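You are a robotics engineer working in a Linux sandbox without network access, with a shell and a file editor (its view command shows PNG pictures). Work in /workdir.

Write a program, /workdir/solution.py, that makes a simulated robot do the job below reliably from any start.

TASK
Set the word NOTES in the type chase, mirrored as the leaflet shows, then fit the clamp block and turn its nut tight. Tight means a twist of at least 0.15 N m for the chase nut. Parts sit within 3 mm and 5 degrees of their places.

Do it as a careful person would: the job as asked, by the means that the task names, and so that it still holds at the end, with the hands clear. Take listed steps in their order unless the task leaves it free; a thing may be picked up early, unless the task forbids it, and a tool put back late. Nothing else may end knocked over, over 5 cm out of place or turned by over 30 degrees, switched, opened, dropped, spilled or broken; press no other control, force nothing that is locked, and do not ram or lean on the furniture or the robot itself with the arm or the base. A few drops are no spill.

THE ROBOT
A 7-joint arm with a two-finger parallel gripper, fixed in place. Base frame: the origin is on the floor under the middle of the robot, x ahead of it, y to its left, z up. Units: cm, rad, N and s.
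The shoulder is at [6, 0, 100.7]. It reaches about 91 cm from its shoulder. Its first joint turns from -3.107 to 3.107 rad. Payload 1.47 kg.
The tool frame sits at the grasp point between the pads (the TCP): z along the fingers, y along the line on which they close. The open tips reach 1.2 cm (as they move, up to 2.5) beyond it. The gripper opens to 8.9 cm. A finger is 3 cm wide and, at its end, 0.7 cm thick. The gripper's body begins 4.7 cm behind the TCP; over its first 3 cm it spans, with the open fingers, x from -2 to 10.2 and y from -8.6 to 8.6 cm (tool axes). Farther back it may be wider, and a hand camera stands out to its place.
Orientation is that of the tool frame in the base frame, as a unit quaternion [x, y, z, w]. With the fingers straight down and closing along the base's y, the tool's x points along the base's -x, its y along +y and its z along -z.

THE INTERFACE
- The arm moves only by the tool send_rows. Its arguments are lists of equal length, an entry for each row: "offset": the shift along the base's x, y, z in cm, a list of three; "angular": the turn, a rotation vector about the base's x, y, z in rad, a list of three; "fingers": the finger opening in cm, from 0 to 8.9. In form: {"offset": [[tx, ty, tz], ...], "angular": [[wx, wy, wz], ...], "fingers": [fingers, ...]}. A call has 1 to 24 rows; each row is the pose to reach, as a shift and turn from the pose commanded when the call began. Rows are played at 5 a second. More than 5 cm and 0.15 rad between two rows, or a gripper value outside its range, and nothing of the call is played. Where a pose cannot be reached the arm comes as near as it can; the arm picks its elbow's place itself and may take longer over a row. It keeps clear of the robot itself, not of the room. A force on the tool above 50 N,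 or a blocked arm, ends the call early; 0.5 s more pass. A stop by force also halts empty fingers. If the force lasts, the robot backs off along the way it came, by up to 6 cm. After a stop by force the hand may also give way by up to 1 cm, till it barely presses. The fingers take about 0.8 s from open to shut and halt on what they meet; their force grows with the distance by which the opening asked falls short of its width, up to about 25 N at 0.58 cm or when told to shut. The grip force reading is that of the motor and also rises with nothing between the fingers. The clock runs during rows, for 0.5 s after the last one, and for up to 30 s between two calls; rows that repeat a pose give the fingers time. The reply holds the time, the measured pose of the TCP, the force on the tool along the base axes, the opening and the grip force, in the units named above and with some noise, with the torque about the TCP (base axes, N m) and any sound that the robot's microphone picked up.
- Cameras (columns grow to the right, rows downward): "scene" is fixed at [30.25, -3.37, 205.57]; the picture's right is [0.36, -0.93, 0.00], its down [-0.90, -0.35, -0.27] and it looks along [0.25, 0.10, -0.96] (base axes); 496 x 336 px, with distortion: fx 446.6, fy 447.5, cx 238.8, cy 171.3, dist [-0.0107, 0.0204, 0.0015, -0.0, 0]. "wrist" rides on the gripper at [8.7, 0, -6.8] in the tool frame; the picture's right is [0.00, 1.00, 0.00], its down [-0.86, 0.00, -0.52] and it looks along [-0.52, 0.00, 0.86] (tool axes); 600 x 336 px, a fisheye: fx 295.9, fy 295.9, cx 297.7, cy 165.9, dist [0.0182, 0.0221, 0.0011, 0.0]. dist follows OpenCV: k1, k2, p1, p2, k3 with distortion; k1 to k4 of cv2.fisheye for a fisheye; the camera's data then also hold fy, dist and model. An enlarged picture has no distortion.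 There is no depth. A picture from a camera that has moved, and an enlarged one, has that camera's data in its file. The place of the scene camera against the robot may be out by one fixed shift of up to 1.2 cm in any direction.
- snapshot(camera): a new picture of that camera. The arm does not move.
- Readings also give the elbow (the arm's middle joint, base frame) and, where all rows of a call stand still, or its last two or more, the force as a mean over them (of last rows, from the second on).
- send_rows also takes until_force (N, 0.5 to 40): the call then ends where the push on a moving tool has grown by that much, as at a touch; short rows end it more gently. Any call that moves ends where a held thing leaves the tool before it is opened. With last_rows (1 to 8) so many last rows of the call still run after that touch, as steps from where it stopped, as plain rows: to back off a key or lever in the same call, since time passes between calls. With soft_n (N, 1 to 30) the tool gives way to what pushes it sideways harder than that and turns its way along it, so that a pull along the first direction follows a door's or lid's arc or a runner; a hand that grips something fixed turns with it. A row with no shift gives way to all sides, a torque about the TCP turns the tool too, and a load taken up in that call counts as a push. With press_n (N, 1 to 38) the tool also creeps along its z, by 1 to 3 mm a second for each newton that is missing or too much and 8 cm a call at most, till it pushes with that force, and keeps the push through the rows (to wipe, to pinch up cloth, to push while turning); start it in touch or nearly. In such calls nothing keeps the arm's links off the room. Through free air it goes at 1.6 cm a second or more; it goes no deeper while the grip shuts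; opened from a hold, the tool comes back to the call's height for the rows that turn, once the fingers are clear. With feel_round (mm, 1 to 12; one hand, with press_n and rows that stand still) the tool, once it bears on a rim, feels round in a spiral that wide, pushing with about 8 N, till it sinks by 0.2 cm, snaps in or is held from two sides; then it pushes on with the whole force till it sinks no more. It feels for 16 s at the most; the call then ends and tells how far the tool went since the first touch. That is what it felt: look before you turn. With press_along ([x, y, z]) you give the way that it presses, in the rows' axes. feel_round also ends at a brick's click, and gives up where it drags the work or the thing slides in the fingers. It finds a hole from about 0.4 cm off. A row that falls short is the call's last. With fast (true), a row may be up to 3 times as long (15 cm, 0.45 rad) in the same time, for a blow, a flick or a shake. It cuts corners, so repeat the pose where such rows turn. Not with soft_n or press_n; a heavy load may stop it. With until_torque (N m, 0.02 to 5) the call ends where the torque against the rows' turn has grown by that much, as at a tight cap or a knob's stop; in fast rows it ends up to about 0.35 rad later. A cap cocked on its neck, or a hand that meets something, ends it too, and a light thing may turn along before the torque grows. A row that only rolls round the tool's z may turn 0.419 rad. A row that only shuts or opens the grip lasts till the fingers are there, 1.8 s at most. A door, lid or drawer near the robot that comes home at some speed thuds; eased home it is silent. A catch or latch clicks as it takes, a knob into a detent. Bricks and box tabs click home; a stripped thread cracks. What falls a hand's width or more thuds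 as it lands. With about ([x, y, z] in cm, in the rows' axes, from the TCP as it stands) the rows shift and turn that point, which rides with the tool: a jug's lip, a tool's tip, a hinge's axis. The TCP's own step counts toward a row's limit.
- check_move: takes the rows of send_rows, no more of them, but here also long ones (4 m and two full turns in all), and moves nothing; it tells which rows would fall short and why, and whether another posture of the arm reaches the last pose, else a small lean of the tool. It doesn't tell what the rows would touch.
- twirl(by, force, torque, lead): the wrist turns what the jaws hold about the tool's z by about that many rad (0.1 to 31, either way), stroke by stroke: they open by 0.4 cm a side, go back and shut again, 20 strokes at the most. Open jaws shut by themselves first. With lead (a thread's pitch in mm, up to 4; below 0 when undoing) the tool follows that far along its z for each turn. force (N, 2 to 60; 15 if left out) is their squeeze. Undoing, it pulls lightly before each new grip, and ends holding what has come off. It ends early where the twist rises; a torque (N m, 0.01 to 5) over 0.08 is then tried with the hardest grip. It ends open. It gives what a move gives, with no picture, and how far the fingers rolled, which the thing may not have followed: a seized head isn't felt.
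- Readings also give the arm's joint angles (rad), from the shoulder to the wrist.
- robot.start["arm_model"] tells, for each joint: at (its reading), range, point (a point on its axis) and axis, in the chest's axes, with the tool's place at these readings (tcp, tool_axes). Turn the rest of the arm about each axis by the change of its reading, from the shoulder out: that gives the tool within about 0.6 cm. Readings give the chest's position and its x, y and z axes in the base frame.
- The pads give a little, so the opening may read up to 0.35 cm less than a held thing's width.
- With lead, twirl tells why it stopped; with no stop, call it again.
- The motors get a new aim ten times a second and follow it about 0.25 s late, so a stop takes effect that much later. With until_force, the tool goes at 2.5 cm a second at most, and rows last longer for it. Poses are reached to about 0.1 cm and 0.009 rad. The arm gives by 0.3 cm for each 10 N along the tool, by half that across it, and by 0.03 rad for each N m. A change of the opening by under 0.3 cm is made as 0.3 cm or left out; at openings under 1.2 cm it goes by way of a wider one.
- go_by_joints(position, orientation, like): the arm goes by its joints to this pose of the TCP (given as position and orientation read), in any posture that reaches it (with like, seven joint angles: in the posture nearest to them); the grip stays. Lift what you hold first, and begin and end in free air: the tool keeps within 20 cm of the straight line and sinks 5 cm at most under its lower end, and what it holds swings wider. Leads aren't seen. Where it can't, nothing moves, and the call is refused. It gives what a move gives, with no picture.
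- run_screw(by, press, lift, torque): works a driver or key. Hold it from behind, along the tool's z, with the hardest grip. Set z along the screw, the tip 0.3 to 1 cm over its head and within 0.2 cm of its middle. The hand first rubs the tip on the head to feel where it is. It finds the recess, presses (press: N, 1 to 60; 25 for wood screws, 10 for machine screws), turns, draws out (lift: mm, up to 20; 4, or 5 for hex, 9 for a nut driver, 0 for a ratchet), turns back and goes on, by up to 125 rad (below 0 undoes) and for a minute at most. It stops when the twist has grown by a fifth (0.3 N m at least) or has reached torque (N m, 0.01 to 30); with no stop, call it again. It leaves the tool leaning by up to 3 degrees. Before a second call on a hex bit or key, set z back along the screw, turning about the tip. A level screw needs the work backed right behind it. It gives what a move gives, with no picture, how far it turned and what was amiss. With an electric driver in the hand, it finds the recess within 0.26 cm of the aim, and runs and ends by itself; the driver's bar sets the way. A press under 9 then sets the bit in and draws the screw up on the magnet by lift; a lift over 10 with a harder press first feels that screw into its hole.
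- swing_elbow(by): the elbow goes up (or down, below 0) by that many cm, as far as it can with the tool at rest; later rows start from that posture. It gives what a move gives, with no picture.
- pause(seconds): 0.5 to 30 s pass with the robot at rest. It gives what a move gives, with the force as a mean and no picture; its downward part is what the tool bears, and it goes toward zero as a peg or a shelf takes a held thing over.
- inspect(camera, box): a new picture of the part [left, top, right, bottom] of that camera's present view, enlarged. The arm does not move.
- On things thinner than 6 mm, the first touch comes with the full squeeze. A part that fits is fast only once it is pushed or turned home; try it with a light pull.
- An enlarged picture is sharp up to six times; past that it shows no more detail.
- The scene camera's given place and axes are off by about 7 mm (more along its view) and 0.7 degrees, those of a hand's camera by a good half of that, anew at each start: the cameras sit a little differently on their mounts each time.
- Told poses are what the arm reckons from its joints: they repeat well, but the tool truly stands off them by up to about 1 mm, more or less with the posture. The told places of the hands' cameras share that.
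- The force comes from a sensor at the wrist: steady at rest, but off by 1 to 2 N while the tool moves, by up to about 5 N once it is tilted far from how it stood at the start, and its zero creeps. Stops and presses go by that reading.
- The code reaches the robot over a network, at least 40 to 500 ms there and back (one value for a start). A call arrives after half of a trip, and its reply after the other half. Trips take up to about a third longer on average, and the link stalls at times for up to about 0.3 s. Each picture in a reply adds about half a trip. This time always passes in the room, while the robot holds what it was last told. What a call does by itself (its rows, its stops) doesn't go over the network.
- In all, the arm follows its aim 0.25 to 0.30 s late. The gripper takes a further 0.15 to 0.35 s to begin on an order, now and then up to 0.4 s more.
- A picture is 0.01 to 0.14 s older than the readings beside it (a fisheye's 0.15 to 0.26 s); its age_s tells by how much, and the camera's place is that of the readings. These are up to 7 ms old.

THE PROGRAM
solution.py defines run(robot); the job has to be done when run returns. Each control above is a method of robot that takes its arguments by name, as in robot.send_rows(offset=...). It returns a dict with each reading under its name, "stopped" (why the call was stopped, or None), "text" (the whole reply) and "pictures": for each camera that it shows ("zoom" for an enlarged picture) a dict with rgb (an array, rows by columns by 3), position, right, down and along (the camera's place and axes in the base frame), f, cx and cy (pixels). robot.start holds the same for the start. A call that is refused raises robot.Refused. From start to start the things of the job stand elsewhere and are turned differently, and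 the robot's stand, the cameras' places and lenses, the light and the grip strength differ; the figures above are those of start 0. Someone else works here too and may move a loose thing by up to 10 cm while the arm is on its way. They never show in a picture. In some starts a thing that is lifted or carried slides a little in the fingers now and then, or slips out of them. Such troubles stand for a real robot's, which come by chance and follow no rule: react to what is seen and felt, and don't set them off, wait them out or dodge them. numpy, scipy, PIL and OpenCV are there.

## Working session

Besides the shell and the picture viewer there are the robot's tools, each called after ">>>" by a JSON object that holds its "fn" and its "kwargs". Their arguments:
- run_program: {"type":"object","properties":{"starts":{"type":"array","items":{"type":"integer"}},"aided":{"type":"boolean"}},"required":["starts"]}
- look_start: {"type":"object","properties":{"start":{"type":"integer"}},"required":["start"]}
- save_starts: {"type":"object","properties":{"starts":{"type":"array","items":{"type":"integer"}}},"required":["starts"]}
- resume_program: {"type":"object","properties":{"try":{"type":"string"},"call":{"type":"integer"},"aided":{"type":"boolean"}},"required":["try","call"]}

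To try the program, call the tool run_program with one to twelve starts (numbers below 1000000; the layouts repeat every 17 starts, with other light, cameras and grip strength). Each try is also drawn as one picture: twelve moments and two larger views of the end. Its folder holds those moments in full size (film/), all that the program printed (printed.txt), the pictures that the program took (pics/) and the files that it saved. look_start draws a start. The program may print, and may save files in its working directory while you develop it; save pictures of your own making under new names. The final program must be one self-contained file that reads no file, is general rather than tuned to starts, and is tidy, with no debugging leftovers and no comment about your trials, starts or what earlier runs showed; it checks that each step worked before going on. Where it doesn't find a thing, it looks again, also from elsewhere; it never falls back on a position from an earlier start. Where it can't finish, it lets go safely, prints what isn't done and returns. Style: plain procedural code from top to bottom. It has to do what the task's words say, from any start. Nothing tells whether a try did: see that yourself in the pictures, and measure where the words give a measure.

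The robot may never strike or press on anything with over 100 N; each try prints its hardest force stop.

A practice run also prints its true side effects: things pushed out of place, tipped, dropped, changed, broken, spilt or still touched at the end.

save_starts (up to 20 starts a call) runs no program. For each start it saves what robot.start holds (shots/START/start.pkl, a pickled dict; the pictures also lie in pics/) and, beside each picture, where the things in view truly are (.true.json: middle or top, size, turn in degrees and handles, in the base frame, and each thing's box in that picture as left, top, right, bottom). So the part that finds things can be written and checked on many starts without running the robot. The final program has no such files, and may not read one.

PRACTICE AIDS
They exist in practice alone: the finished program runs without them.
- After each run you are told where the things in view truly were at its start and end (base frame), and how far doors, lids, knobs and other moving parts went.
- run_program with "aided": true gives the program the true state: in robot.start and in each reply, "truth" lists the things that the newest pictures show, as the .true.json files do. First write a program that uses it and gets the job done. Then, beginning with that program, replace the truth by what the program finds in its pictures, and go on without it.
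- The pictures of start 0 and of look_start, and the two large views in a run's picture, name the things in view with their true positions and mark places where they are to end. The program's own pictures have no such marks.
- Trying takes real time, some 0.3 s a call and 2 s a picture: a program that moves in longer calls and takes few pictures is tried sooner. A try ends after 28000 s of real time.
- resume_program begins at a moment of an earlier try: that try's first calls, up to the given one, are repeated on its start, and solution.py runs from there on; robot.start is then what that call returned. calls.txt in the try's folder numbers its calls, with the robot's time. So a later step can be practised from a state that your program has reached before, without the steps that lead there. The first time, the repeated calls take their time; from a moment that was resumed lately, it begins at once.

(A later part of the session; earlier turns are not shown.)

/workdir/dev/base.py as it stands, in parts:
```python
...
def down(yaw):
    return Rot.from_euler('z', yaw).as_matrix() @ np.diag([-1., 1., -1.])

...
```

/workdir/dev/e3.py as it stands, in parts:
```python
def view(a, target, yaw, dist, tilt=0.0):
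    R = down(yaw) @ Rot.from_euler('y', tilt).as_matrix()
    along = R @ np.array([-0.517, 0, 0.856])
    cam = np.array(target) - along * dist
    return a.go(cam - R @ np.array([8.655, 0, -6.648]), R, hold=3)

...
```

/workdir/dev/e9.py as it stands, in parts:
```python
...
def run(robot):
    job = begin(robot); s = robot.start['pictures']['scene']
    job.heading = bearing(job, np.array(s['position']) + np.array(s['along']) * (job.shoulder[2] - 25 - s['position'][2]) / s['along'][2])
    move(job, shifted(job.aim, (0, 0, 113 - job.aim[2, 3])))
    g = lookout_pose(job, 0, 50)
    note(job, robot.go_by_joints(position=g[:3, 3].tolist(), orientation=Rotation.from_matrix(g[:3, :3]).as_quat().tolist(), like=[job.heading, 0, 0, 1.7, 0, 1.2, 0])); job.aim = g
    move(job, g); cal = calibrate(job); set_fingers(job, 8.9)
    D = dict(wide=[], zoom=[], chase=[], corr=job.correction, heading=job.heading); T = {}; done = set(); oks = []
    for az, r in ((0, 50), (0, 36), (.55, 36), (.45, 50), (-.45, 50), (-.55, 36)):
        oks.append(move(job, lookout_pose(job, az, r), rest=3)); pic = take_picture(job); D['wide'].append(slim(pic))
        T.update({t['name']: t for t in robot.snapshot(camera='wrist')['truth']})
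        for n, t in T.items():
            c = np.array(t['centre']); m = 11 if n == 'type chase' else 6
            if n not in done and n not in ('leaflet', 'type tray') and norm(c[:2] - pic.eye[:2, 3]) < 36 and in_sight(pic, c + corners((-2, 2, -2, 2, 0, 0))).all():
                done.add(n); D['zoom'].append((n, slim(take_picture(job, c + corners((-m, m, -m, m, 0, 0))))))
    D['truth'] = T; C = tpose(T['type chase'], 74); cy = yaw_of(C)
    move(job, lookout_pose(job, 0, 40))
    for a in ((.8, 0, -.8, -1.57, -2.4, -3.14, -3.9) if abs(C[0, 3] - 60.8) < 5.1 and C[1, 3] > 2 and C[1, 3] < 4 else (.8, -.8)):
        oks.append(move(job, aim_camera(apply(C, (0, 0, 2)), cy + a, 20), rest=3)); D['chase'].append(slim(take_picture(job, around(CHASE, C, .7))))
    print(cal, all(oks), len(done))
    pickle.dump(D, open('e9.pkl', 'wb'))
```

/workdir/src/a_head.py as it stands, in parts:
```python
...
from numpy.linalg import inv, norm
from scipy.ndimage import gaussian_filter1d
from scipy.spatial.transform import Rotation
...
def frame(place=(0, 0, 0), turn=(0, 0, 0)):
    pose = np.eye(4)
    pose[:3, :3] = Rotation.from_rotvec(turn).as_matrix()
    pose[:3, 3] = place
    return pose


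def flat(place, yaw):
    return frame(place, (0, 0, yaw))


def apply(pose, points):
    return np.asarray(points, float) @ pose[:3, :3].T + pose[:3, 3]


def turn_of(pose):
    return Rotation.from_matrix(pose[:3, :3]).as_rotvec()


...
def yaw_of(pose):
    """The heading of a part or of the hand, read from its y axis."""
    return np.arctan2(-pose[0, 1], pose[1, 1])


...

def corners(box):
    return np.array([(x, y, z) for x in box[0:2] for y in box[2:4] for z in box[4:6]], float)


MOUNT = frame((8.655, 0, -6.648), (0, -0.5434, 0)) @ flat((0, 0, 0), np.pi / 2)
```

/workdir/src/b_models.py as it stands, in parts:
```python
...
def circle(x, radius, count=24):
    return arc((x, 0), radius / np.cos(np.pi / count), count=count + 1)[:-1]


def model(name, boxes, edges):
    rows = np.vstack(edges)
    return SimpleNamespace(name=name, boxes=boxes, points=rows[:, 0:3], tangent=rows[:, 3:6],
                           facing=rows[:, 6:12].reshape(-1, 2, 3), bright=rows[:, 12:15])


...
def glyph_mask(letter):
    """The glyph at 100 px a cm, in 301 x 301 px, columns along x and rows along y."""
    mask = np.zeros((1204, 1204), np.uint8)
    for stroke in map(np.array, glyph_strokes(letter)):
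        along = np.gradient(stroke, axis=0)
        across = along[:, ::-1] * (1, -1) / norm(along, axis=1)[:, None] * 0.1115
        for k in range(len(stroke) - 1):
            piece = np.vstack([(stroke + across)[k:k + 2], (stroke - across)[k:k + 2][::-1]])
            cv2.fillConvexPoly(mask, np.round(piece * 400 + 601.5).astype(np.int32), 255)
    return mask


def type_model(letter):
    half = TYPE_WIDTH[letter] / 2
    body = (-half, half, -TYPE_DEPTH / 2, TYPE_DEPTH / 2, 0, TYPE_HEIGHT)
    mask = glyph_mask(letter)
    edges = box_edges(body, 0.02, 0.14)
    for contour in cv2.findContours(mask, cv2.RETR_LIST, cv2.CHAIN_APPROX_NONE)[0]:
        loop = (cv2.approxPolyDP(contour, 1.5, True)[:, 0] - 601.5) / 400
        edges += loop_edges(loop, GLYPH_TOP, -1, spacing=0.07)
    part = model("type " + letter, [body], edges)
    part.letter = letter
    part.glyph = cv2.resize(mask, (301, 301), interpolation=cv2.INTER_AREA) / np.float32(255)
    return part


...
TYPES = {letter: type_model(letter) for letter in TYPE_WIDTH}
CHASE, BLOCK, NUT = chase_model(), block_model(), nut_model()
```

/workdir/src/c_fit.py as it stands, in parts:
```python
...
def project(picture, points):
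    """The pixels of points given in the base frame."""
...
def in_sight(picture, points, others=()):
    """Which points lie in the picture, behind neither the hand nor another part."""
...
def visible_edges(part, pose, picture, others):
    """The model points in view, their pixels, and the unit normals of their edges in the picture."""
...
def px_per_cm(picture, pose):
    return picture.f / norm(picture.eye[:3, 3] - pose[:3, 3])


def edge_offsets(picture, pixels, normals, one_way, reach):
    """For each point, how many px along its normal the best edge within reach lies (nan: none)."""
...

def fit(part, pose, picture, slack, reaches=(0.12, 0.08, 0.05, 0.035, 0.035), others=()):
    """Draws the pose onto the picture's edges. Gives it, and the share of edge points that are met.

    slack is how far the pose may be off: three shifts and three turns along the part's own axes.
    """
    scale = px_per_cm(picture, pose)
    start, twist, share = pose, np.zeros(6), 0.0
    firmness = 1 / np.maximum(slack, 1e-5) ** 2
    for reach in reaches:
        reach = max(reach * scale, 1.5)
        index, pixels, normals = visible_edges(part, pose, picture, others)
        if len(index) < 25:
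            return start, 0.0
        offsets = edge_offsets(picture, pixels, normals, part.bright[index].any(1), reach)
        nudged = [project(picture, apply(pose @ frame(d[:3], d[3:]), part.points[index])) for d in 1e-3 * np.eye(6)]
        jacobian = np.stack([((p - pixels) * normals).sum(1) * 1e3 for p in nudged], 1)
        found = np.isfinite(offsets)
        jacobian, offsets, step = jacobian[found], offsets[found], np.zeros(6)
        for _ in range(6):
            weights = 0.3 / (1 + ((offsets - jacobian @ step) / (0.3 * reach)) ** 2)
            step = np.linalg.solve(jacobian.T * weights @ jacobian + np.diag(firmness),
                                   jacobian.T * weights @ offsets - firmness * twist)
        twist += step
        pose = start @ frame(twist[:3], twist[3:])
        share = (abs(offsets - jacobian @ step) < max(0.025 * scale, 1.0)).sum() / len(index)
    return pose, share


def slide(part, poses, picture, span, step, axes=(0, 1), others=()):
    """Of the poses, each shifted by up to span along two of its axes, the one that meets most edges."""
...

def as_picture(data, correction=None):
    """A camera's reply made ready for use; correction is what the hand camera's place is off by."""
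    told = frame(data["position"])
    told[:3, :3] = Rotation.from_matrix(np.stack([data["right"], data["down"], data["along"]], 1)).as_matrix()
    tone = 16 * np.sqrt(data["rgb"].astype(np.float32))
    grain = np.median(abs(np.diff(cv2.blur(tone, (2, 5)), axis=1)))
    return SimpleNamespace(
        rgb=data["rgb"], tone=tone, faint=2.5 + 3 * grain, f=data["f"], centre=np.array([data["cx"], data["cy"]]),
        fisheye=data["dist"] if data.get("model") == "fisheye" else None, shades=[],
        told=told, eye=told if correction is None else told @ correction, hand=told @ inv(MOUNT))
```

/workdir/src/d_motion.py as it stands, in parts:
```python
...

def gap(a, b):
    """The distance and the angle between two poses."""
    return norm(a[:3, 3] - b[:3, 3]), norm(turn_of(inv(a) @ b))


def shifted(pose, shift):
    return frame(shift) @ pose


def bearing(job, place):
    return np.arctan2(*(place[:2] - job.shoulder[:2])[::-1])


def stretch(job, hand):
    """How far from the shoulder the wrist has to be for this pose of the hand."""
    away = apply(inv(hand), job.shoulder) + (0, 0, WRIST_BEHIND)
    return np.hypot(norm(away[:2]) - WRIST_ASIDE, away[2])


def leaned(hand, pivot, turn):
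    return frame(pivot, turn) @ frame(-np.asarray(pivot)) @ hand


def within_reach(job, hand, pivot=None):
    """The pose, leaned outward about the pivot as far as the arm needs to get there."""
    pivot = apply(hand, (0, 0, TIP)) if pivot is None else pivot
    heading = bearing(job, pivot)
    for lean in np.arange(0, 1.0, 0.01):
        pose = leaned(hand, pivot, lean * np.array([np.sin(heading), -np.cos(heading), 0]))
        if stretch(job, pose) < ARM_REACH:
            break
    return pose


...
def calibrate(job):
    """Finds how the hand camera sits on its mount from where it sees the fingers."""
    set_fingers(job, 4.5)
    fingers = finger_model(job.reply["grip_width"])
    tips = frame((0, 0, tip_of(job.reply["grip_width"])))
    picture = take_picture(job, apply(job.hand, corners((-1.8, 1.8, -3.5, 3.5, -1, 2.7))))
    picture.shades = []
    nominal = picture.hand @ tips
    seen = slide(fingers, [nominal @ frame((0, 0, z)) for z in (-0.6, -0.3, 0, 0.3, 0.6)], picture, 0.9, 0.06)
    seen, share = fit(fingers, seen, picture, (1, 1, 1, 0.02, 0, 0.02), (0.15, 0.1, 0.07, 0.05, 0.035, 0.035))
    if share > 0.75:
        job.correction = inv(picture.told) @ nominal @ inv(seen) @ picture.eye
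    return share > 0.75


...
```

```bash
cd /workdir && cat > dev/u.py <<'E'
import pickle,time,glob,sys
exec(''.join(open(f).read() for f in sorted(glob.glob('/workdir/src/*.py'))))
np.set_printoptions(precision=3,suppress=True,linewidth=200)
def draw(pic,items,others=(),gamma=1,k=1):
    im=cv2.resize((255*(pic.rgb[:,:,::-1]/255.)**gamma).astype('u1'),None,fx=k,fy=k,interpolation=cv2.INTER_CUBIC)
    for part,pose in items:
        for q in visible_edges(part,pose,pic,others)[1]: cv2.circle(im,tuple(np.round(((q+.5)*k-.5)*8).astype(int)),5,(0,0,255),-1,shift=3)
    return im
def fat(d):
    p=SimpleNamespace(**d); p.tone=16*np.sqrt(p.rgb.astype(np.float32)); return p
def load(s):
    D=pickle.load(open(glob.glob(f'/workdir/runs/01[34]_start{s}/e9.pkl')[0],'rb'))
    D['wide']=[fat(d) for d in D['wide']]; D['chase']=[fat(d) for d in D['chase']]; D['zoom']=[(n,fat(d)) for n,d in D['zoom']]
    return D
def tpose(t,z): return flat((*t['centre'][:2],z),np.radians(t['yaw']))
E
cat > dev/t3.py <<'E'
from u import *
D=load(9); ims=[]
for k in (0,2,4,6):
    pic=D['chase'][k]; C=tpose(D['truth']['type chase'],74)
    p=slide(CHASE,[C@flat((0,0,z),a) for a in (-.01,0,.01) for z in (0,.2)],pic,.5,.06)
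    p,sh=fit(CHASE,p,pic,(1,1,1,0,0,.05),(.2,.15,.1,.07,.05,.04,.035)); print((inv(C)@p)[:3,3],sh)
    im=draw(pic,[(CHASE,p)],k=2); px=project(pic,apply(p,CHASE.points))*2; y0=int(max(0,(px[:,1].min()+px[:,1].max())/2-400)); ims.append(im[y0:y0+800])
cv2.imwrite('pics/a.png',cv2.resize(np.vstack([np.hstack(ims[:2]),np.hstack(ims[2:])]),None,fx=.7,fy=.7,interpolation=cv2.INTER_AREA))
E
python3 dev/t3.py
```

```text
[ 0.044  0.05  -0.017] 0.8487903225806451
[ 0.047 -0.022 -0.041] 0.8736208625877633
[ 0.005 -0.05  -0.07 ] 0.8698167791706847
[-0.003  0.063  0.007] 0.8283510125361621
```

View /workdir/pics/a.png

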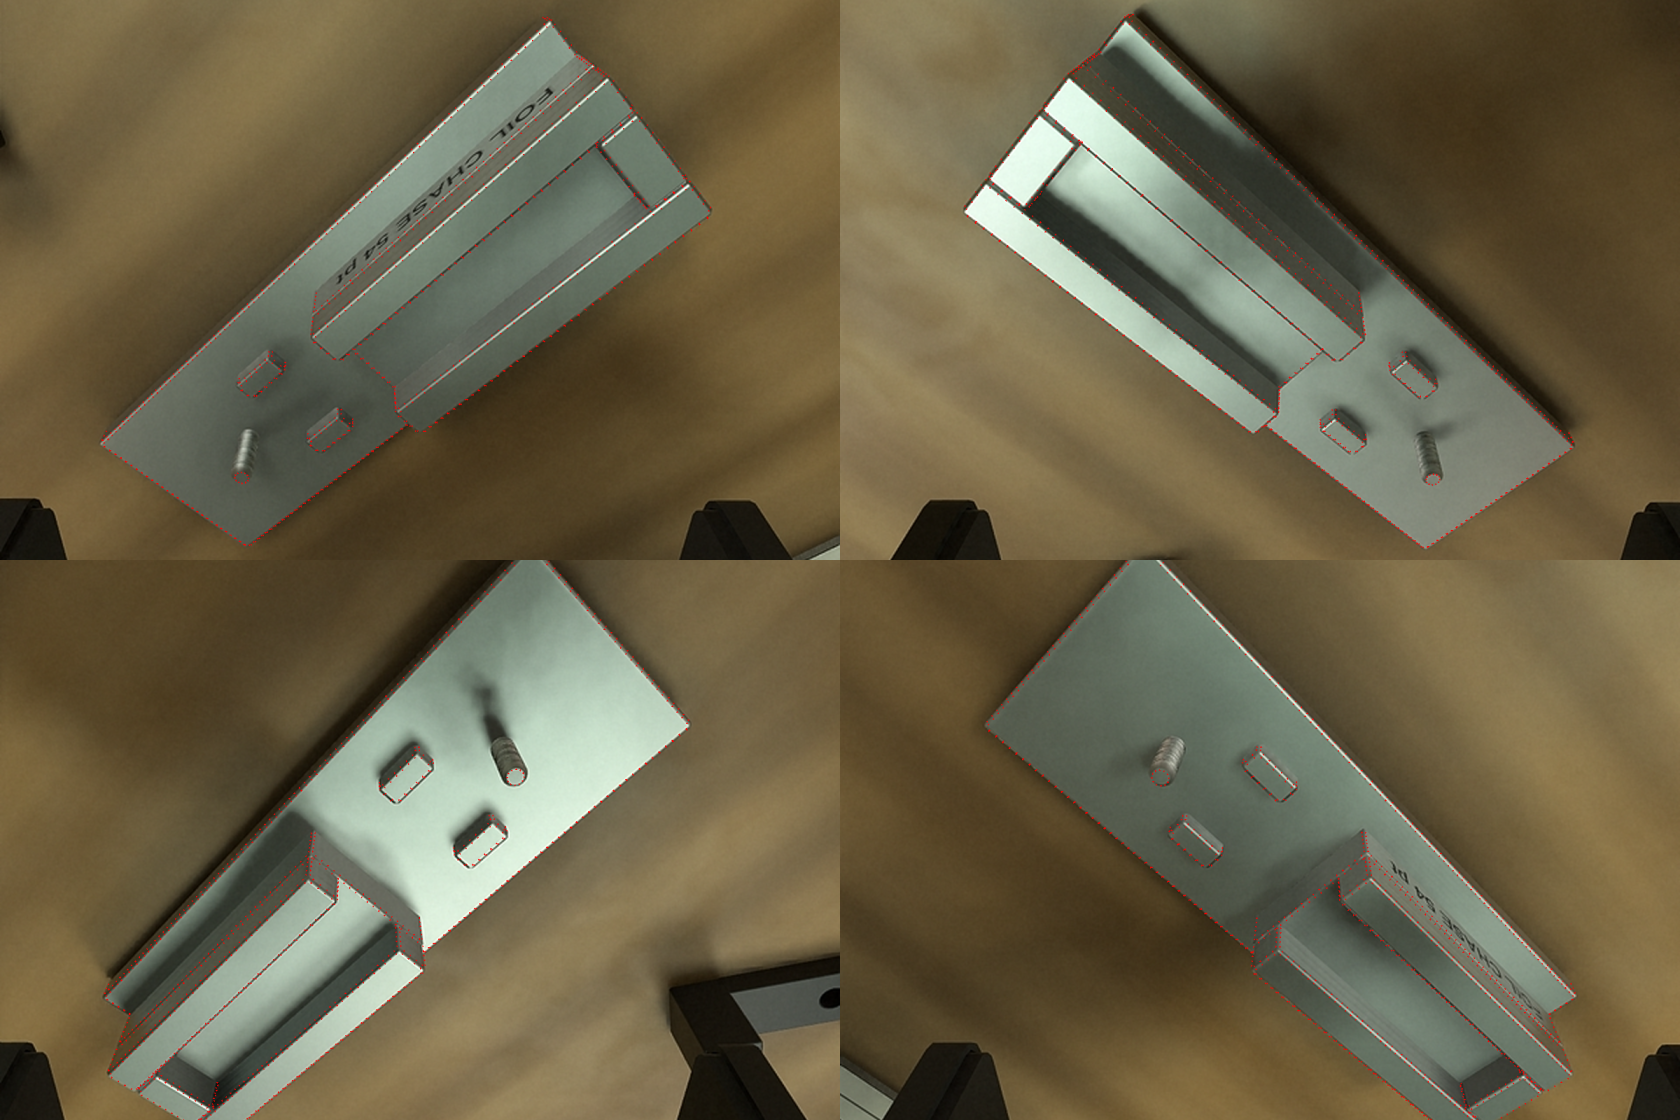

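```bash
cd /workdir && cat > src/e_search.py <<'E'

# ---------------------------------------------------------------- finding things

def top_view(picture, middle, span, cell):
    """The picture laid out on a level square: its points, their log colours, and which are seen."""
    line = np.arange(-span, span, cell)
    ground = middle + np.dstack([*np.meshgrid(line, line), np.zeros((len(line),) * 2)])
    colour = cv2.remap(picture.rgb, project(picture, ground).astype(np.float32), None, cv2.INTER_LINEAR)
    seen = in_sight(picture, ground.reshape(-1, 3)).reshape(ground.shape[:2])
    return ground, np.log(colour.astype(np.float32) + 4), seen


def table_height(pictures):
    """The height at which two pictures taken from different places show the same pattern."""
    def likeness(height):
        middle = np.array([*pictures[0].eye[:2, 3], height])
        _, colours, seen = zip(*(top_view(picture, middle, 30, 0.4) for picture in pictures))
        both = cv2.erode(np.uint8(seen[0] & seen[1]), np.ones((9, 9))) > 0
        a, b = (np.tanh(30 * (cv2.GaussianBlur(c[..., 1], (0, 0), 1) - cv2.GaussianBlur(c[..., 1], (0, 0), 3)))[both]
                for c in colours)
        return (a * b).sum() / (both.sum() + 500)
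    rough = max(pictures[0].eye[2, 3] - np.arange(25, 65, 0.7), key=likeness)
    return max(rough + np.arange(-0.6, 0.7, 0.15), key=likeness)
E
cat > dev/t4.py <<'E'
from u import *
ims=[]
for s in range(17):
    D=load(s); t0=time.time(); print(s,round(table_height(D['wide'][:2]),2),round(time.time()-t0,1),end=' | ')
    if s in (4,11,14,8):
      for k in (0,1,4):
        p=D['wide'][k]; g,c,seen=top_view(p,np.r_[p.eye[:2,3],74.5],48,.2)
        w=c[...,0]-c[...,2]; ims.append((np.clip(cv2.blur(w,(3,3))*170+20,0,255)*(.3+.7*seen)).astype('u1')[::-1])
cv2.imwrite('pics/a.png',cv2.resize(np.vstack([np.hstack(ims[k::3]) for k in range(3)]),None,fx=.8,fy=.8,interpolation=cv2.INTER_AREA))
E
python3 dev/t4.py
```

```text
0 74.52 3.1 | 1 74.69 3.1 | 2 74.57 3.0 | 3 74.47 3.1 | 4 74.11 2.9 | 5 74.71 2.9 | 6 74.64 2.9 | 7 74.71 2.9 | 8 74.14 2.9 | 9 74.08 3.0 | 10 74.65 3.1 | 11 74.24 2.9 | 12 74.16 3.0 | 13 74.8 3.0 | 14 74.3 2.9 | 15 74.42 2.8 | 16 74.27 2.8 | 
```

View /workdir/pics/a.png

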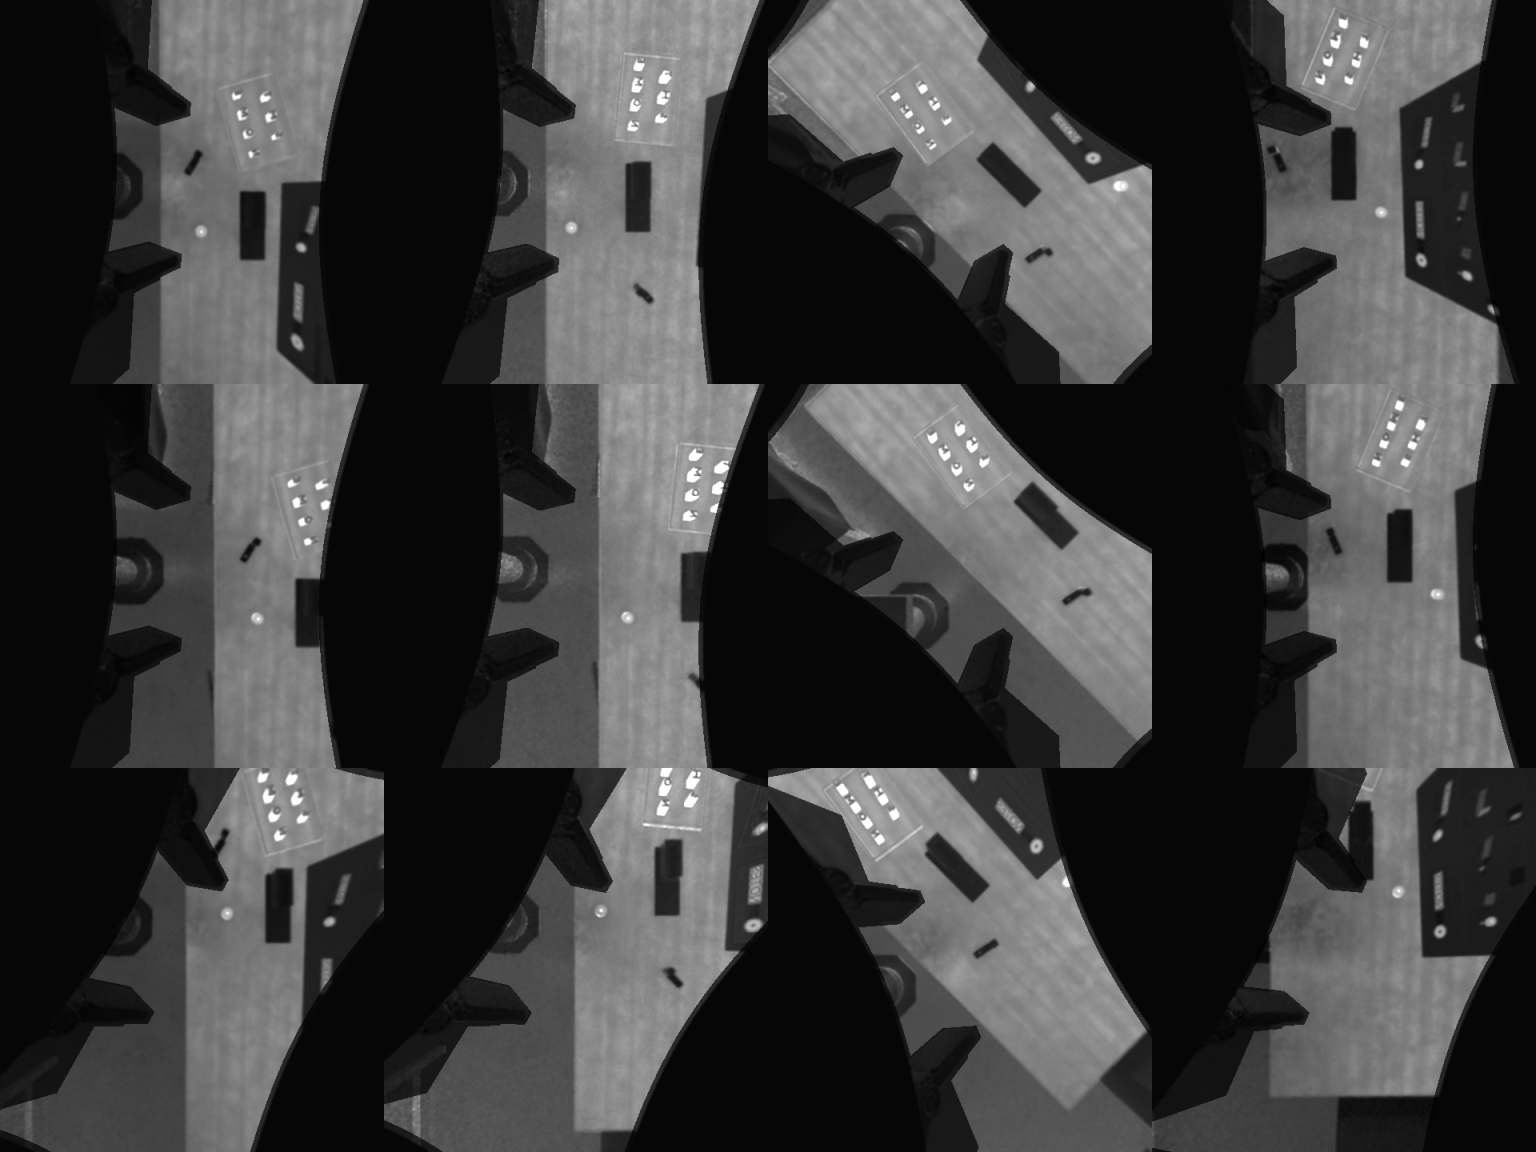

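```bash
cd /workdir && cat > dev/t5.py <<'E'
from u import *
rng=np.random.default_rng(0)
def turned(place,count): return [flat(place,a) for a in np.arange(count)*2*np.pi/count]
def match(part,poses,pic,span):
    p=slide(part,poses,pic,span,.12)
    p=slide(part,[p@flat((0,0,z),a) for a in (-.06,0,.06) for z in (0,)],pic,.15,.05)
    return fit(part,p,pic,(.3,.3,.3,0,0,.1))
for s in map(int,sys.argv[1:]):
    D=load(s); t0=time.time(); out=[]
    for n,pic in D['zoom']:
        if n=='type chase': continue
        t=D['truth'][n]; c=np.r_[t['centre'][:2]+rng.uniform(-.6,.6,2),74.25]; R=[]
        for part in [*TYPES.values(),BLOCK,NUT]:
            p,sh=match(part,turned(c,1 if part is NUT else 72 if part is BLOCK else 40),pic,1.5 if part is BLOCK else 1.0); R.append((sh,part.name,p))
        R.sort(key=lambda r:-r[0]); a,b=R[:2]; e=inv(tpose(t,74.5 if 'letter' in n else 74))@a[2]
        ok=a[1].split()[-1].lower() in n.split()
        out.append('%s%s %.2f/%s%.2f %.1f %d'%('' if ok else '!!!',a[1].split()[-1][:1],a[0],b[1].split()[-1][:1],b[0],norm(e[:3,3]),0 if n=='chase nut' else (np.degrees(yaw_of(e))+90)%180-90))
    print(s,'%.0fs'%(time.time()-t0),' | '.join(out),flush=True)
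E
export OMP_NUM_THREADS=1 OPENBLAS_NUM_THREADS=1; (python3 dev/t5.py 0 1 2 3 4 5 6 7 > /tmp/a.txt & python3 dev/t5.py 8 9 10 11 12 13 14 15 16 > /tmp/b.txt; wait); cat /tmp/a.txt /tmp/b.txt
```

```text
0 23s S 0.89/E0.48 0.1 0 | E 0.91/S0.64 0.1 0 | T 0.90/E0.52 0.4 0 | O 0.92/H0.53 0.1 -1 | N 0.92/M0.58 0.1 0 | b 0.74/T0.35 0.1 0 | n 0.99/T0.23 0.1 0 | M 0.93/N0.67 0.2 0 | H 0.96/N0.59 0.2 0
1 21s S 0.84/T0.54 0.3 0 | E 0.95/T0.68 0.4 0 | T 0.89/S0.53 0.4 0 | O 0.96/T0.65 0.3 0 | N 0.94/E0.62 0.3 0 | b 0.69/M0.37 0.5 0 | n 0.95/T0.25 0.3 0 | M 0.92/N0.69 0.3 0 | H 0.93/N0.68 0.3 0
2 22s S 0.87/E0.56 0.1 0 | O 0.71/T0.61 0.2 -89 | N 0.93/E0.65 0.2 0 | n 0.98/N0.24 0.2 0 | T 0.88/E0.55 0.2 0 | b 0.68/H0.24 0.4 0 | H 0.92/N0.59 0.0 0 | M 0.96/N0.69 0.1 0 | E 0.90/T0.68 0.1 0
3 22s S 0.96/E0.56 0.1 0 | E 0.92/H0.71 0.1 0 | T 0.87/E0.55 0.3 0 | O 0.88/T0.64 0.1 0 | N 0.94/H0.63 0.1 0 | b 0.79/S0.30 0.2 0 | n 0.99/S0.22 0.1 0 | H 0.92/N0.67 0.0 0 | M 0.91/N0.72 0.0 0
4 22s S 0.70/T0.43 0.4 0 | E 0.73/N0.51 0.3 0 | T 0.78/E0.40 0.4 0 | O 0.79/T0.54 0.4 0 | N 0.89/T0.49 0.3 0 | b 0.79/H0.32 0.2 0 | n 0.90/T0.21 0.3 0 | M 0.79/N0.51 0.3 0 | H 0.79/N0.51 0.4 0
5 23s S 0.85/E0.48 0.1 0 | T 0.88/E0.54 0.1 0 | N 0.94/H0.62 0.2 0 | b 0.78/M0.23 0.1 0 | n 0.96/E0.24 0.2 0 | H 0.90/N0.61 0.1 0 | E 0.90/T0.58 0.1 0 | O 0.92/T0.59 0.1 0 | M 0.97/N0.62 0.1 0
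6 23s S 0.79/E0.53 0.2 0 | E 0.86/T0.61 0.3 0 | T 0.75/E0.56 0.2 0 | b 0.68/T0.26 0.4 0 | n 0.95/T0.29 0.5 0 | H 0.84/N0.62 0.1 0 | M 0.85/N0.64 0.3 0 | O 0.84/T0.53 0.2 0 | N 0.91/E0.58 0.3 0
7 20s E 0.93/H0.70 0.3 0 | T 0.73/E0.48 0.2 0 | b 0.80/T0.44 0.2 0 | n 0.95/T0.22 0.2 0 | S 0.80/T0.49 0.2 0 | O 0.86/T0.60 0.2 0 | N 0.93/M0.59 0.3 0 | H 0.84/N0.60 0.2 0 | M 0.92/N0.65 0.2 0
8 23s S 0.87/T0.49 0.2 0 | E 0.89/T0.61 0.1 0 | T 0.85/E0.61 0.2 0 | O 0.70/T0.60 0.1 -88 | N 0.92/E0.61 0.1 0 | b 0.85/M0.40 0.3 0 | n 0.90/N0.24 0.2 0 | M 0.91/N0.68 0.1 0 | H 0.93/N0.67 0.1 0
9 22s S 0.90/T0.51 0.1 0 | E 0.94/H0.68 0.2 0 | T 0.88/E0.59 0.1 0 | b 0.92/T0.42 0.1 0 | n 0.98/S0.26 0.1 0 | H 0.97/N0.69 0.1 0 | M 0.93/N0.72 0.1 0 | O 0.95/N0.59 0.2 0 | N 0.94/T0.64 0.2 0
10 22s S 0.92/T0.55 0.1 0 | E 0.96/H0.68 0.0 0 | T 0.87/S0.54 0.2 0 | O 0.92/T0.62 0.1 0 | N 0.96/E0.65 0.1 0 | n 0.98/O0.24 0.1 0 | M 0.97/N0.71 0.1 0 | H 0.93/E0.64 0.1 0 | b 0.73/T0.30 0.2 0
11 19s S 0.96/T0.56 0.3 0 | E 0.93/H0.73 0.3 0 | T 0.88/E0.58 0.3 0 | !!!T 0.66/O0.64 0.4 0 | N 0.95/E0.68 0.3 0 | b 0.82/H0.28 0.2 0 | H 0.96/E0.68 0.3 0 | M 0.97/N0.71 0.3 0
12 20s E 0.93/H0.63 0.1 0 | T 0.88/E0.54 0.2 0 | b 0.85/S0.42 0.2 0 | n 0.98/T0.27 0.1 0 | H 0.93/N0.69 0.2 0 | S 0.93/T0.54 0.2 0 | O 0.89/T0.66 0.2 0 | N 0.95/E0.65 0.2 0 | M 0.93/N0.68 0.2 0
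13 22s S 0.80/E0.53 0.3 0 | E 0.86/T0.59 0.2 0 | T 0.73/S0.51 0.3 0 | O 0.83/T0.53 0.3 0 | N 0.89/E0.57 0.2 0 | b 0.71/O0.23 0.2 0 | n 0.90/S0.23 0.2 0 | H 0.82/N0.57 0.3 0 | M 0.86/N0.59 0.2 0
14 23s S 0.81/E0.46 0.2 0 | O 0.85/T0.53 0.2 0 | N 0.95/M0.59 0.2 0 | b 0.67/H0.30 0.1 0 | n 0.93/T0.23 0.2 0 | H 0.92/E0.61 0.2 0 | M 0.88/N0.64 0.1 0 | E 0.92/T0.67 0.2 0 | T 0.75/S0.47 0.2 0
15 21s S 0.88/E0.50 0.2 0 | E 0.90/H0.61 0.1 0 | T 0.77/E0.54 0.3 0 | O 0.87/T0.62 0.1 1 | N 0.94/E0.62 0.2 0 | b 0.80/T0.32 0.1 0 | n 0.96/S0.22 0.3 0 | H 0.91/N0.61 0.2 0 | M 0.92/N0.66 0.2 0
16 22s S 0.85/E0.43 0.3 0 | E 0.90/H0.59 0.4 0 | T 0.78/E0.50 0.6 0 | O 0.91/T0.64 0.3 0 | N 0.93/E0.65 0.3 0 | b 0.77/S0.34 0.2 0 | n 0.86/S0.23 0.3 0 | M 0.92/N0.65 0.3 0 | H 0.90/E0.62 0.3 0
```

```bash
cd /workdir && python3 - <<'E'
p='src/c_fit.py'; s=open(p).read()
a=s.index('def fit('); b=s.index('def as_picture')
s=s[:a]+'''def edge_errors(part, pose, picture, reach, others):
    """How far each edge point in view lies off the picture's edges, and how a shift or turn changes that."""
    scale = px_per_cm(picture, pose)
    index, pixels, normals = visible_edges(part, pose, picture, others)
    if len(index) == 0:
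        return np.zeros((0, 9))
    reach = max(reach * scale, 1.5)
    offsets = edge_offsets(picture, pixels, normals, part.bright[index].any(1), reach)
    rates = [((project(picture, apply(pose @ nudge, part.points[index])) - pixels) * normals).sum(1) * 1e3
             for nudge in NUDGES]
    return np.column_stack([offsets, np.tile((reach, max(0.025 * scale, 1.0)), (len(index), 1)), *rates])


def fit(part, pose, pictures, slack, others=(), reaches=(0.12, 0.08, 0.05, 0.035, 0.035)):
    """Draws the pose onto the pictures' edges. Gives the share of edge points that are met, and the pose.

    slack is how far the pose may be off: three shifts and three turns along the part's own axes.
    """
    start, twist, share = pose, np.zeros(6), 0.0
    firmness = 1 / np.maximum(slack, 1e-5) ** 2
    for reach in reaches:
        errors = np.vstack([edge_errors(part, pose, picture, reach, others) for picture in pictures])
        if len(errors) < 25:
            return 0.0, start
        found = errors[np.isfinite(errors[:, 0])]
        (offsets, reach_px, near_px), rates, step = found[:, :3].T, found[:, 3:], np.zeros(6)
        for _ in range(6):
            weights = 0.3 / (1 + ((offsets - rates @ step) / (0.3 * reach_px)) ** 2)
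            step = np.linalg.solve(rates.T * weights @ rates + np.diag(firmness),
                                   rates.T * weights @ offsets - firmness * twist)
        twist += step
        pose = start @ frame(twist[:3], twist[3:])
        share = (abs(offsets - rates @ step) < near_px).sum() / len(errors)
    return share, pose


def slide(guesses, picture, span, step, others=(), axes=np.eye(3)[:2]):
    """Shifts each guess, a part with a pose, along two axes to where it meets most edges. Best first."""
    blur = max(0.6 * step * px_per_cm(picture, guesses[0][1]), 0.8)
    smooth = cv2.GaussianBlur(picture.tone, (0, 0), blur)
    gx, gy = (cv2.Sobel(smooth, cv2.CV_32F, k, 1 - k) * (blur / 8) for k in (1, 0))
    tensor = np.dstack([(gx * gx).sum(2), 2 * (gx * gy).sum(2), (gy * gy).sum(2)])
    line = np.arange(-span, span + step / 2, step)
    shifts = np.stack(np.meshgrid(line, line), -1).reshape(-1, 2)
    ranked = []
    for part, pose in guesses:
        index, pixels, normals = visible_edges(part, pose, picture, others)
        if len(index) < 25:
            ranked.append((0.0, part, pose))
            continue
        some = slice(None, None, len(index) // 200 + 1)
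        points, pixels, (nx, ny) = apply(pose, part.points[index[some]]), pixels[some], normals[some].T
        rates = np.stack([project(picture, points + axis / 10) - pixels for axis in axes]) * 10
        seen = cv2.remap(tensor, (pixels + np.tensordot(shifts, rates, 1)).astype(np.float32), None, cv2.INTER_LINEAR)
        nx, ny = nx.astype(np.float32), ny.astype(np.float32)
        across = seen[..., 0] * (3 * nx * nx - 2) + seen[..., 1] * (3 * nx * ny) + seen[..., 2] * (3 * ny * ny - 2)
        strength = np.sqrt(np.maximum(across, 0))
        merit = (strength / (strength + 6)).mean(1)
        ranked.append((merit.max(), part, shifted(pose, shifts[merit.argmax()] @ axes)))
    return [entry[1:] for entry in sorted(ranked, key=lambda entry: -entry[0])]


def best_fit(guesses, pictures, span, step, others=(), count=5):
    """Of many guesses at what lies on a level surface, and how, the best: its share, part and pose."""
    fits = []
    for part, pose in slide(guesses, pictures[0], span, step, others)[:count]:
        turn = 0 if part is NUT and abs(pose[2, 2]) > 0.9 else 0.7 * step / part.radius
        near = [(part, leaned(shifted(pose, (0, 0, dz)), pose[:3, 3], (0, 0, dyaw)))
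                for dz in (-0.25, 0, 0.25) for dyaw in {-turn, 0, turn}]
        pose = slide(near, pictures[0], 2 * step + 0.1, step / 2.5, others)[0][1]
        share, pose = fit(part, pose, pictures, (0.3, 0.3, 0.3, *(2 * turn * abs(pose[2, :3]))), others)
        fits.append((share, part, pose))
    return max(fits, key=lambda entry: entry[0])


'''+s[b:]
open(p,'w').write(s)

p='src/a_head.py'; s=open(p).read()
s=s.replace('''def corners(box):''','''def shifted(pose, shift):
    return frame(shift) @ pose


def leaned(pose, pivot, turn):
    return frame(pivot, turn) @ frame(-np.asarray(pivot)) @ pose


def gap(a, b):
    """The distance and the angle between two poses."""
    return norm(a[:3, 3] - b[:3, 3]), norm(turn_of(inv(a) @ b))


def lean_of(pose):
    """How far a pose's z axis is from the vertical, up or down."""
    return np.arccos(min(abs(pose[2, 2]), 1))


def lattice(box, spacing):
    lines = [np.linspace(low, high, int((high - low) / spacing) + 2) for low, high in zip(box[0::2], box[1::2])]
    return np.stack(np.meshgrid(*lines), -1).reshape(-1, 3)


def corners(box):''')
s=s.replace("@ flat((0, 0, 0), np.pi / 2)\n","@ flat((0, 0, 0), np.pi / 2)\nNUDGES = [frame(step[:3], step[3:]) for step in 1e-3 * np.eye(6)]\n")
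open(p,'w').write(s)

p='src/b_models.py'; s=open(p).read()
s=s.replace('''facing=rows[:, 6:12].reshape(-1, 2, 3), bright=rows[:, 12:15])''','''facing=rows[:, 6:12].reshape(-1, 2, 3), bright=rows[:, 12:15],
                           radius=norm(rows[:, 0:2], axis=1).max())''')
s=s.replace('''    part = model("type " + letter, [body], edges)
    part.letter = letter
    part.glyph = cv2.resize(mask, (301, 301), interpolation=cv2.INTER_AREA) / np.float32(255)
    return part
''','''    return model("type " + letter, [body], edges)
''')
s=s.replace("The glyph at 100 px a cm, in 301 x 301 px, columns","The glyph at 400 px a cm, columns")
open(p,'w').write(s)

p='src/d_motion.py'; s=open(p).read()
a=s.index('def gap('); b=s.index('def bearing'); s=s[:a]+s[b:]
a=s.index('def leaned('); b=s.index('def within_reach'); s=s[:a]+s[b:]
s=s.replace('''    seen = slide(fingers, [nominal @ frame((0, 0, z)) for z in (-0.6, -0.3, 0, 0.3, 0.6)], picture, 0.9, 0.06)
    seen, share = fit(fingers, seen, picture, (1, 1, 1, 0.02, 0, 0.02), (0.15, 0.1, 0.07, 0.05, 0.035, 0.035))
''','''    guesses = [(fingers, nominal @ frame((0, 0, z))) for z in (-0.6, -0.3, 0, 0.3, 0.6)]
    seen = slide(guesses, picture, 0.9, 0.06, axes=nominal[:3, :2].T)[0][1]
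    share, seen = fit(fingers, seen, [picture], (1, 1, 1, 0.02, 0, 0.02), (), (0.15, 0.1, 0.07, 0.05, 0.035, 0.035))
''')
open(p,'w').write(s)
E
cat > src/e_search.py <<'E'

# ---------------------------------------------------------------- finding things

def top_view(picture, middle, span, cell, others=()):
    """The picture laid out on a level square: its points, their log colours, and which are seen."""
    line = np.arange(-span, span, cell)
    ground = middle + np.dstack([*np.meshgrid(line, line), np.zeros((len(line),) * 2)])
    colour = cv2.remap(picture.rgb, project(picture, ground).astype(np.float32), None, cv2.INTER_LINEAR)
    seen = in_sight(picture, ground.reshape(-1, 3), others).reshape(ground.shape[:2])
    return ground, np.log(colour.astype(np.float32) + 4), seen


def table_height(pictures):
    """The height at which two pictures taken from different places show the same pattern."""
    def likeness(height):
        middle = np.array([*pictures[0].eye[:2, 3], height])
        _, colours, seen = zip(*(top_view(picture, middle, 30, 0.5) for picture in pictures))
        both = cv2.erode(np.uint8(seen[0] & seen[1]), np.ones((9, 9))) > 0
        a, b = (np.tanh(30 * (gaussian_filter(c[..., 1], 1) - gaussian_filter(c[..., 1], 3)))[both] for c in colours)
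        return (a * b).sum() / (both.sum() + 500)
    rough = max(pictures[0].eye[2, 3] - np.arange(25, 65, 0.7), key=likeness)
    return max(rough + np.arange(-0.6, 0.7, 0.15), key=likeness)


def table_map(job, picture):
    """A top view sorted by warmth of colour: brass is warmer than the wood, steel and paper are colder."""
    ground, colour, seen = top_view(picture, np.array([*job.middle, job.table + 0.3]), 70, CELL)
    seen &= norm(ground[..., :2] - picture.eye[:2, 3], axis=2) < 1.3 * (picture.eye[2, 3] - job.table)
    warmth = cv2.blur(colour[..., 0] - colour[..., 2], (3, 3))
    level = np.percentile(warmth[seen], 80)
    wood = seen & (abs(warmth - level) < 0.3)
    local = cv2.medianBlur(np.uint8(np.clip(np.where(wood, warmth, level) * 150, 0, 255)), 31) / 150
    cold = seen & (warmth < local - 0.4)
    light = colour[..., 1] > np.median(colour[..., 1][wood]) - 0.2
    return SimpleNamespace(ground=ground, seen=seen, wood=wood, excess=(warmth - local) * seen, cold=cold,
                           paper=cold & light, among_wood=uniform_filter(wood * 1.0, round(11 / CELL)) > 0.3)


def patches(mask, smallest, largest):
    """The connected patches of a map's mask whose area in square cm lies in this range, largest first."""
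    _, labels, stats, _ = cv2.connectedComponentsWithStats(cv2.morphologyEx(np.uint8(mask), cv2.MORPH_OPEN, np.ones((3, 3))))
    areas = stats[:, cv2.CC_STAT_AREA] * CELL ** 2
    return [labels == k for k in np.argsort(-areas) if k > 0 and smallest < areas[k] < largest]


def note_leaflet(job, view):
    """Keeps the pose of the leaflet's lower front edge, from the largest white patch seen so far."""
    job.paper = job.paper | view.paper
    job.wood = job.wood | binary_erosion(view.wood, iterations=2)
    best = 0
    for patch in patches(job.paper & ~job.wood, 40, np.inf):
        outline = cv2.convexHull(np.float32(view.ground[patch][:, :2]))
        outline = cv2.approxPolyDP(outline, 0.6, True)[:, 0]
        for a, b in zip(outline, np.roll(outline, -1, axis=0)):
            middle, length = (a + b) / 2, norm(b - a)
            inward = np.array([a[1] - b[1], b[0] - a[0]]) / (length + 1e-9)
            away = middle - job.shoulder[:2]
            merit = length * (inward @ away / norm(away)) ** 3
            before = tuple(np.round((middle - 2 * inward - view.ground[0, 0, :2]) / CELL).astype(int)[::-1] % len(patch))
            if length > 20 and merit > best and job.wood[before]:
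                best = merit
                job.leaflet = flat((*middle, job.table), np.arctan2(inward[1], inward[0]))
                job.leaflet_half = max(length / 2, LEAFLET_WIDTH - length / 2)


def spots(view, sign, least):
    """The places of small things warmer (sign 1) or colder (-1) than the wood, strongest first."""
    strength = uniform_filter(np.clip(sign * view.excess, 0, 0.7), round(2.2 / CELL))
    strength = gaussian_filter(strength, 0.4 / CELL)
    peaks = (strength == maximum_filter(strength, round(3.2 / CELL))) & (strength > least) & view.among_wood
    return view.ground[peaks][np.argsort(-strength[peaks])]
E
sed -i 's/from scipy.ndimage import gaussian_filter1d/from scipy.ndimage import binary_erosion, gaussian_filter, gaussian_filter1d, maximum_filter, uniform_filter/; s/^WRIST_BEHIND.*/&\nLEAFLET_WIDTH, LEAFLET_HEIGHT, LEAFLET_LEAN = 42, 26.5, 0.35\nCELL = 0.25  # of the maps of the table/' src/a_head.py
cat > dev/t6.py <<'E'
from u import *
ims=[]
for s in range(17):
    D=load(s); t0=time.time(); T=D['truth']; h=D['heading']
    job=SimpleNamespace(shoulder=np.array([6,0,100.7]),table=74.4,paper=False,wood=False,leaflet=None); job.middle=job.shoulder[:2]+55*np.array([np.cos(h),np.sin(h)])
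    found={}; false=[0,0,0]
    for k in (0,3,4,1,2,5):
        p=D['wide'][k]; v=table_map(job,p); note_leaflet(job,v)
        big=sum(patches(v.cold,40,np.inf),np.zeros_like(v.cold))
        for kind,pl in enumerate((spots(v,1,.12),[v.ground[m].mean(0) for m in patches(v.cold&v.among_wood,4,40)],[v.ground[m].mean(0) for m in patches(v.cold,70,260) if v.among_wood[m].mean()>.5])):
            for q in pl:
                n=min([n for n in T if n not in('leaflet','type tray')],key=lambda n:norm(np.array(T[n]['centre'][:2])-q[:2])); d=norm(np.array(T[n]['centre'][:2])-q[:2])
                if d<2.5: found.setdefault(n,[]).append(round(d,1))
                else: false[kind]+=1
        if k==4:
            L=tpose(T['leaflet'],74)@flat((0,-9.65,0),np.pi/2); e=inv(L)@job.leaflet if job.leaflet is not None else np.eye(4)*np.nan
    print(s,'leaf',e[:2,3].round(1),round(np.degrees(yaw_of(e)),1),round(getattr(job,'leaflet_half',0),1),'false',false,' '.join(n.split()[1][0]+str(len(found.get(n,[])))+':'+str(found.get(n,[9])[0]) for n in sorted(T) if n not in('leaflet','type tray')),'%.1fs'%(time.time()-t0))
E
python3 dev/t6.py
```

```text
Traceback (most recent call last):
  File "/workdir/dev/t6.py", line 16, in <module>
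    L=tpose(T['leaflet'],74)@flat((0,-9.65,0),np.pi/2); e=inv(L)@job.leaflet if job.leaflet is not None else np.eye(4)*np.nan
            ~^^^^^^^^^^^
KeyError: 'leaflet'
```

```bash
cd /workdir && cat >> dev/u.py <<'E'
LEAF={0:(93.2,.1,-91),1:(91.9,-4.7,-89),2:(76.8,-.7,-89),3:(95.6,5.7,-91),4:(87.5,-22.7,-92),5:(83.2,-.9,-76),6:(86,-3.3,-89),7:(86,-3.7,-91),8:(96.5,-3.7,-93),9:(91.2,-6.9,-94),10:(85.2,-4,-88),11:(64.8,61.5,-48),12:(81.4,8.9,-74),13:(82.5,-2.8,-92),14:(80.2,1.6,-88),15:(87.8,-5.9,-91),16:(84.7,-.4,-91)}
E
sed -i "s/L=tpose(T\['leaflet'\],74)/L=flat((*LEAF[s][:2],74),np.radians(LEAF[s][2]))/" dev/t6.py; python3 dev/t6.py
```

```text
0 leaf [-0.1  0.1] 0.3 21.5 false [0, 14, 0] n6:0.3 b3:0.2 e6:0.3 h5:0.4 m6:0.4 n6:0.0 o6:0.2 s5:0.4 t4:0.5 c6:0.2 2.9s
1 leaf [ 0.4 -0.1] 0.0 21.1 false [2, 13, 1] n6:0.4 b6:0.6 e4:0.7 h6:0.5 m6:0.3 n6:0.4 o6:0.6 s6:0.4 t4:0.6 c6:0.3 2.7s
2 leaf [0.2 0.3] 0.0 21.2 false [5, 8, 0] n6:0.4 b3:0.2 e2:0.5 h5:0.5 m4:0.6 n5:0.3 o5:0.2 s6:0.3 t4:0.1 c5:1.5 2.6s
3 leaf [-0.1  0.1] 0.7 21.4 false [5, 18, 0] n5:0.2 b6:0.3 e6:0.1 h6:0.3 m6:0.1 n6:0.1 o6:0.1 s6:0.3 t6:0.3 c6:0.4 2.8s
4 leaf [-0.3  0.4] 0.3 21.5 false [0, 13, 0] n6:0.1 b6:0.3 e6:0.3 h6:0.5 m6:0.4 n6:0.7 o6:0.3 s5:0.4 t5:0.0 c6:0.3 2.5s
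5 leaf [0.2 0.2] -0.1 21.2 false [7, 19, 1] n5:0.1 b6:0.4 e4:0.7 h6:0.4 m4:0.2 n6:0.4 o5:0.4 s6:0.2 t5:0.2 c6:0.2 2.6s
6 leaf [ 0.3 -0.1] 0.7 21.2 false [4, 13, 1] n4:0.2 b6:0.8 e5:0.3 h6:0.4 m5:0.5 n4:0.8 o4:0.5 s5:0.4 t4:0.5 c6:0.4 2.5s
7 leaf [0.3 0.2] 0.3 21.4 false [1, 14, 1] n6:0.5 b4:0.6 e3:0.3 h5:0.7 m4:0.6 n5:0.5 o4:0.7 s6:0.5 t5:0.3 c6:0.4 2.6s
8 leaf [-0.1  1.3] -1.0 31.2 false [6, 12, 1] n6:0.3 b3:0.2 e3:0.5 h4:0.5 m5:0.1 n6:0.2 o6:0.2 s5:0.5 t3:0.5 c6:0.5 2.7s
9 leaf [-0.1  0.2] -0.2 21.3 false [5, 11, 2] n6:0.2 b4:0.0 e4:0.1 h6:0.3 m5:0.3 n5:0.7 o5:0.0 s6:0.1 t4:0.2 c6:0.4 2.3s
10 leaf [0.1 0.4] 0.1 21.4 false [2, 13, 1] n6:0.3 b5:0.4 e5:0.3 h6:0.3 m6:0.2 n6:0.4 o6:0.4 s6:0.4 t5:0.6 c6:0.3 2.5s
11 leaf [-0.6  0.1] 0.0 21.6 false [0, 11, 0] n2:0.6 b5:0.7 e6:0.2 h6:0.3 m6:0.5 n6:0.3 o6:0.3 s6:0.3 t6:0.3 c6:0.3 2.7s
12 leaf [-0. -0.] -0.0 21.5 false [2, 11, 1] n6:0.3 b4:1.0 e4:0.2 h6:0.2 m5:0.0 n5:0.4 o4:0.2 s6:0.1 t6:0.1 c6:0.2 2.6s
13 leaf [-0.  -0.2] 1.0 21.5 false [2, 11, 1] n6:0.2 b4:0.9 e5:0.3 h6:0.2 m6:0.4 n4:0.3 o6:0.5 s6:0.4 t6:0.1 c6:0.1 2.6s
14 leaf [0.  0.4] -0.3 21.4 false [1, 9, 1] n6:0.3 b4:0.3 e4:0.1 h5:0.4 m4:0.2 n4:0.3 o5:0.1 s5:0.1 t4:0.1 c6:0.4 2.7s
15 leaf [0.2 0.1] -0.0 21.2 false [7, 13, 0] n6:0.3 b5:0.5 e6:0.2 h6:0.4 m6:0.2 n6:0.3 o6:0.2 s6:0.5 t6:0.3 c6:0.3 2.7s
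16 leaf [-0.3  0.3] -0.4 21.4 false [1, 11, 0] n6:0.4 b5:0.2 e5:0.4 h6:0.4 m6:0.3 n5:0.3 o6:0.3 s6:0.3 t6:0.7 c6:0.2 2.6s
```

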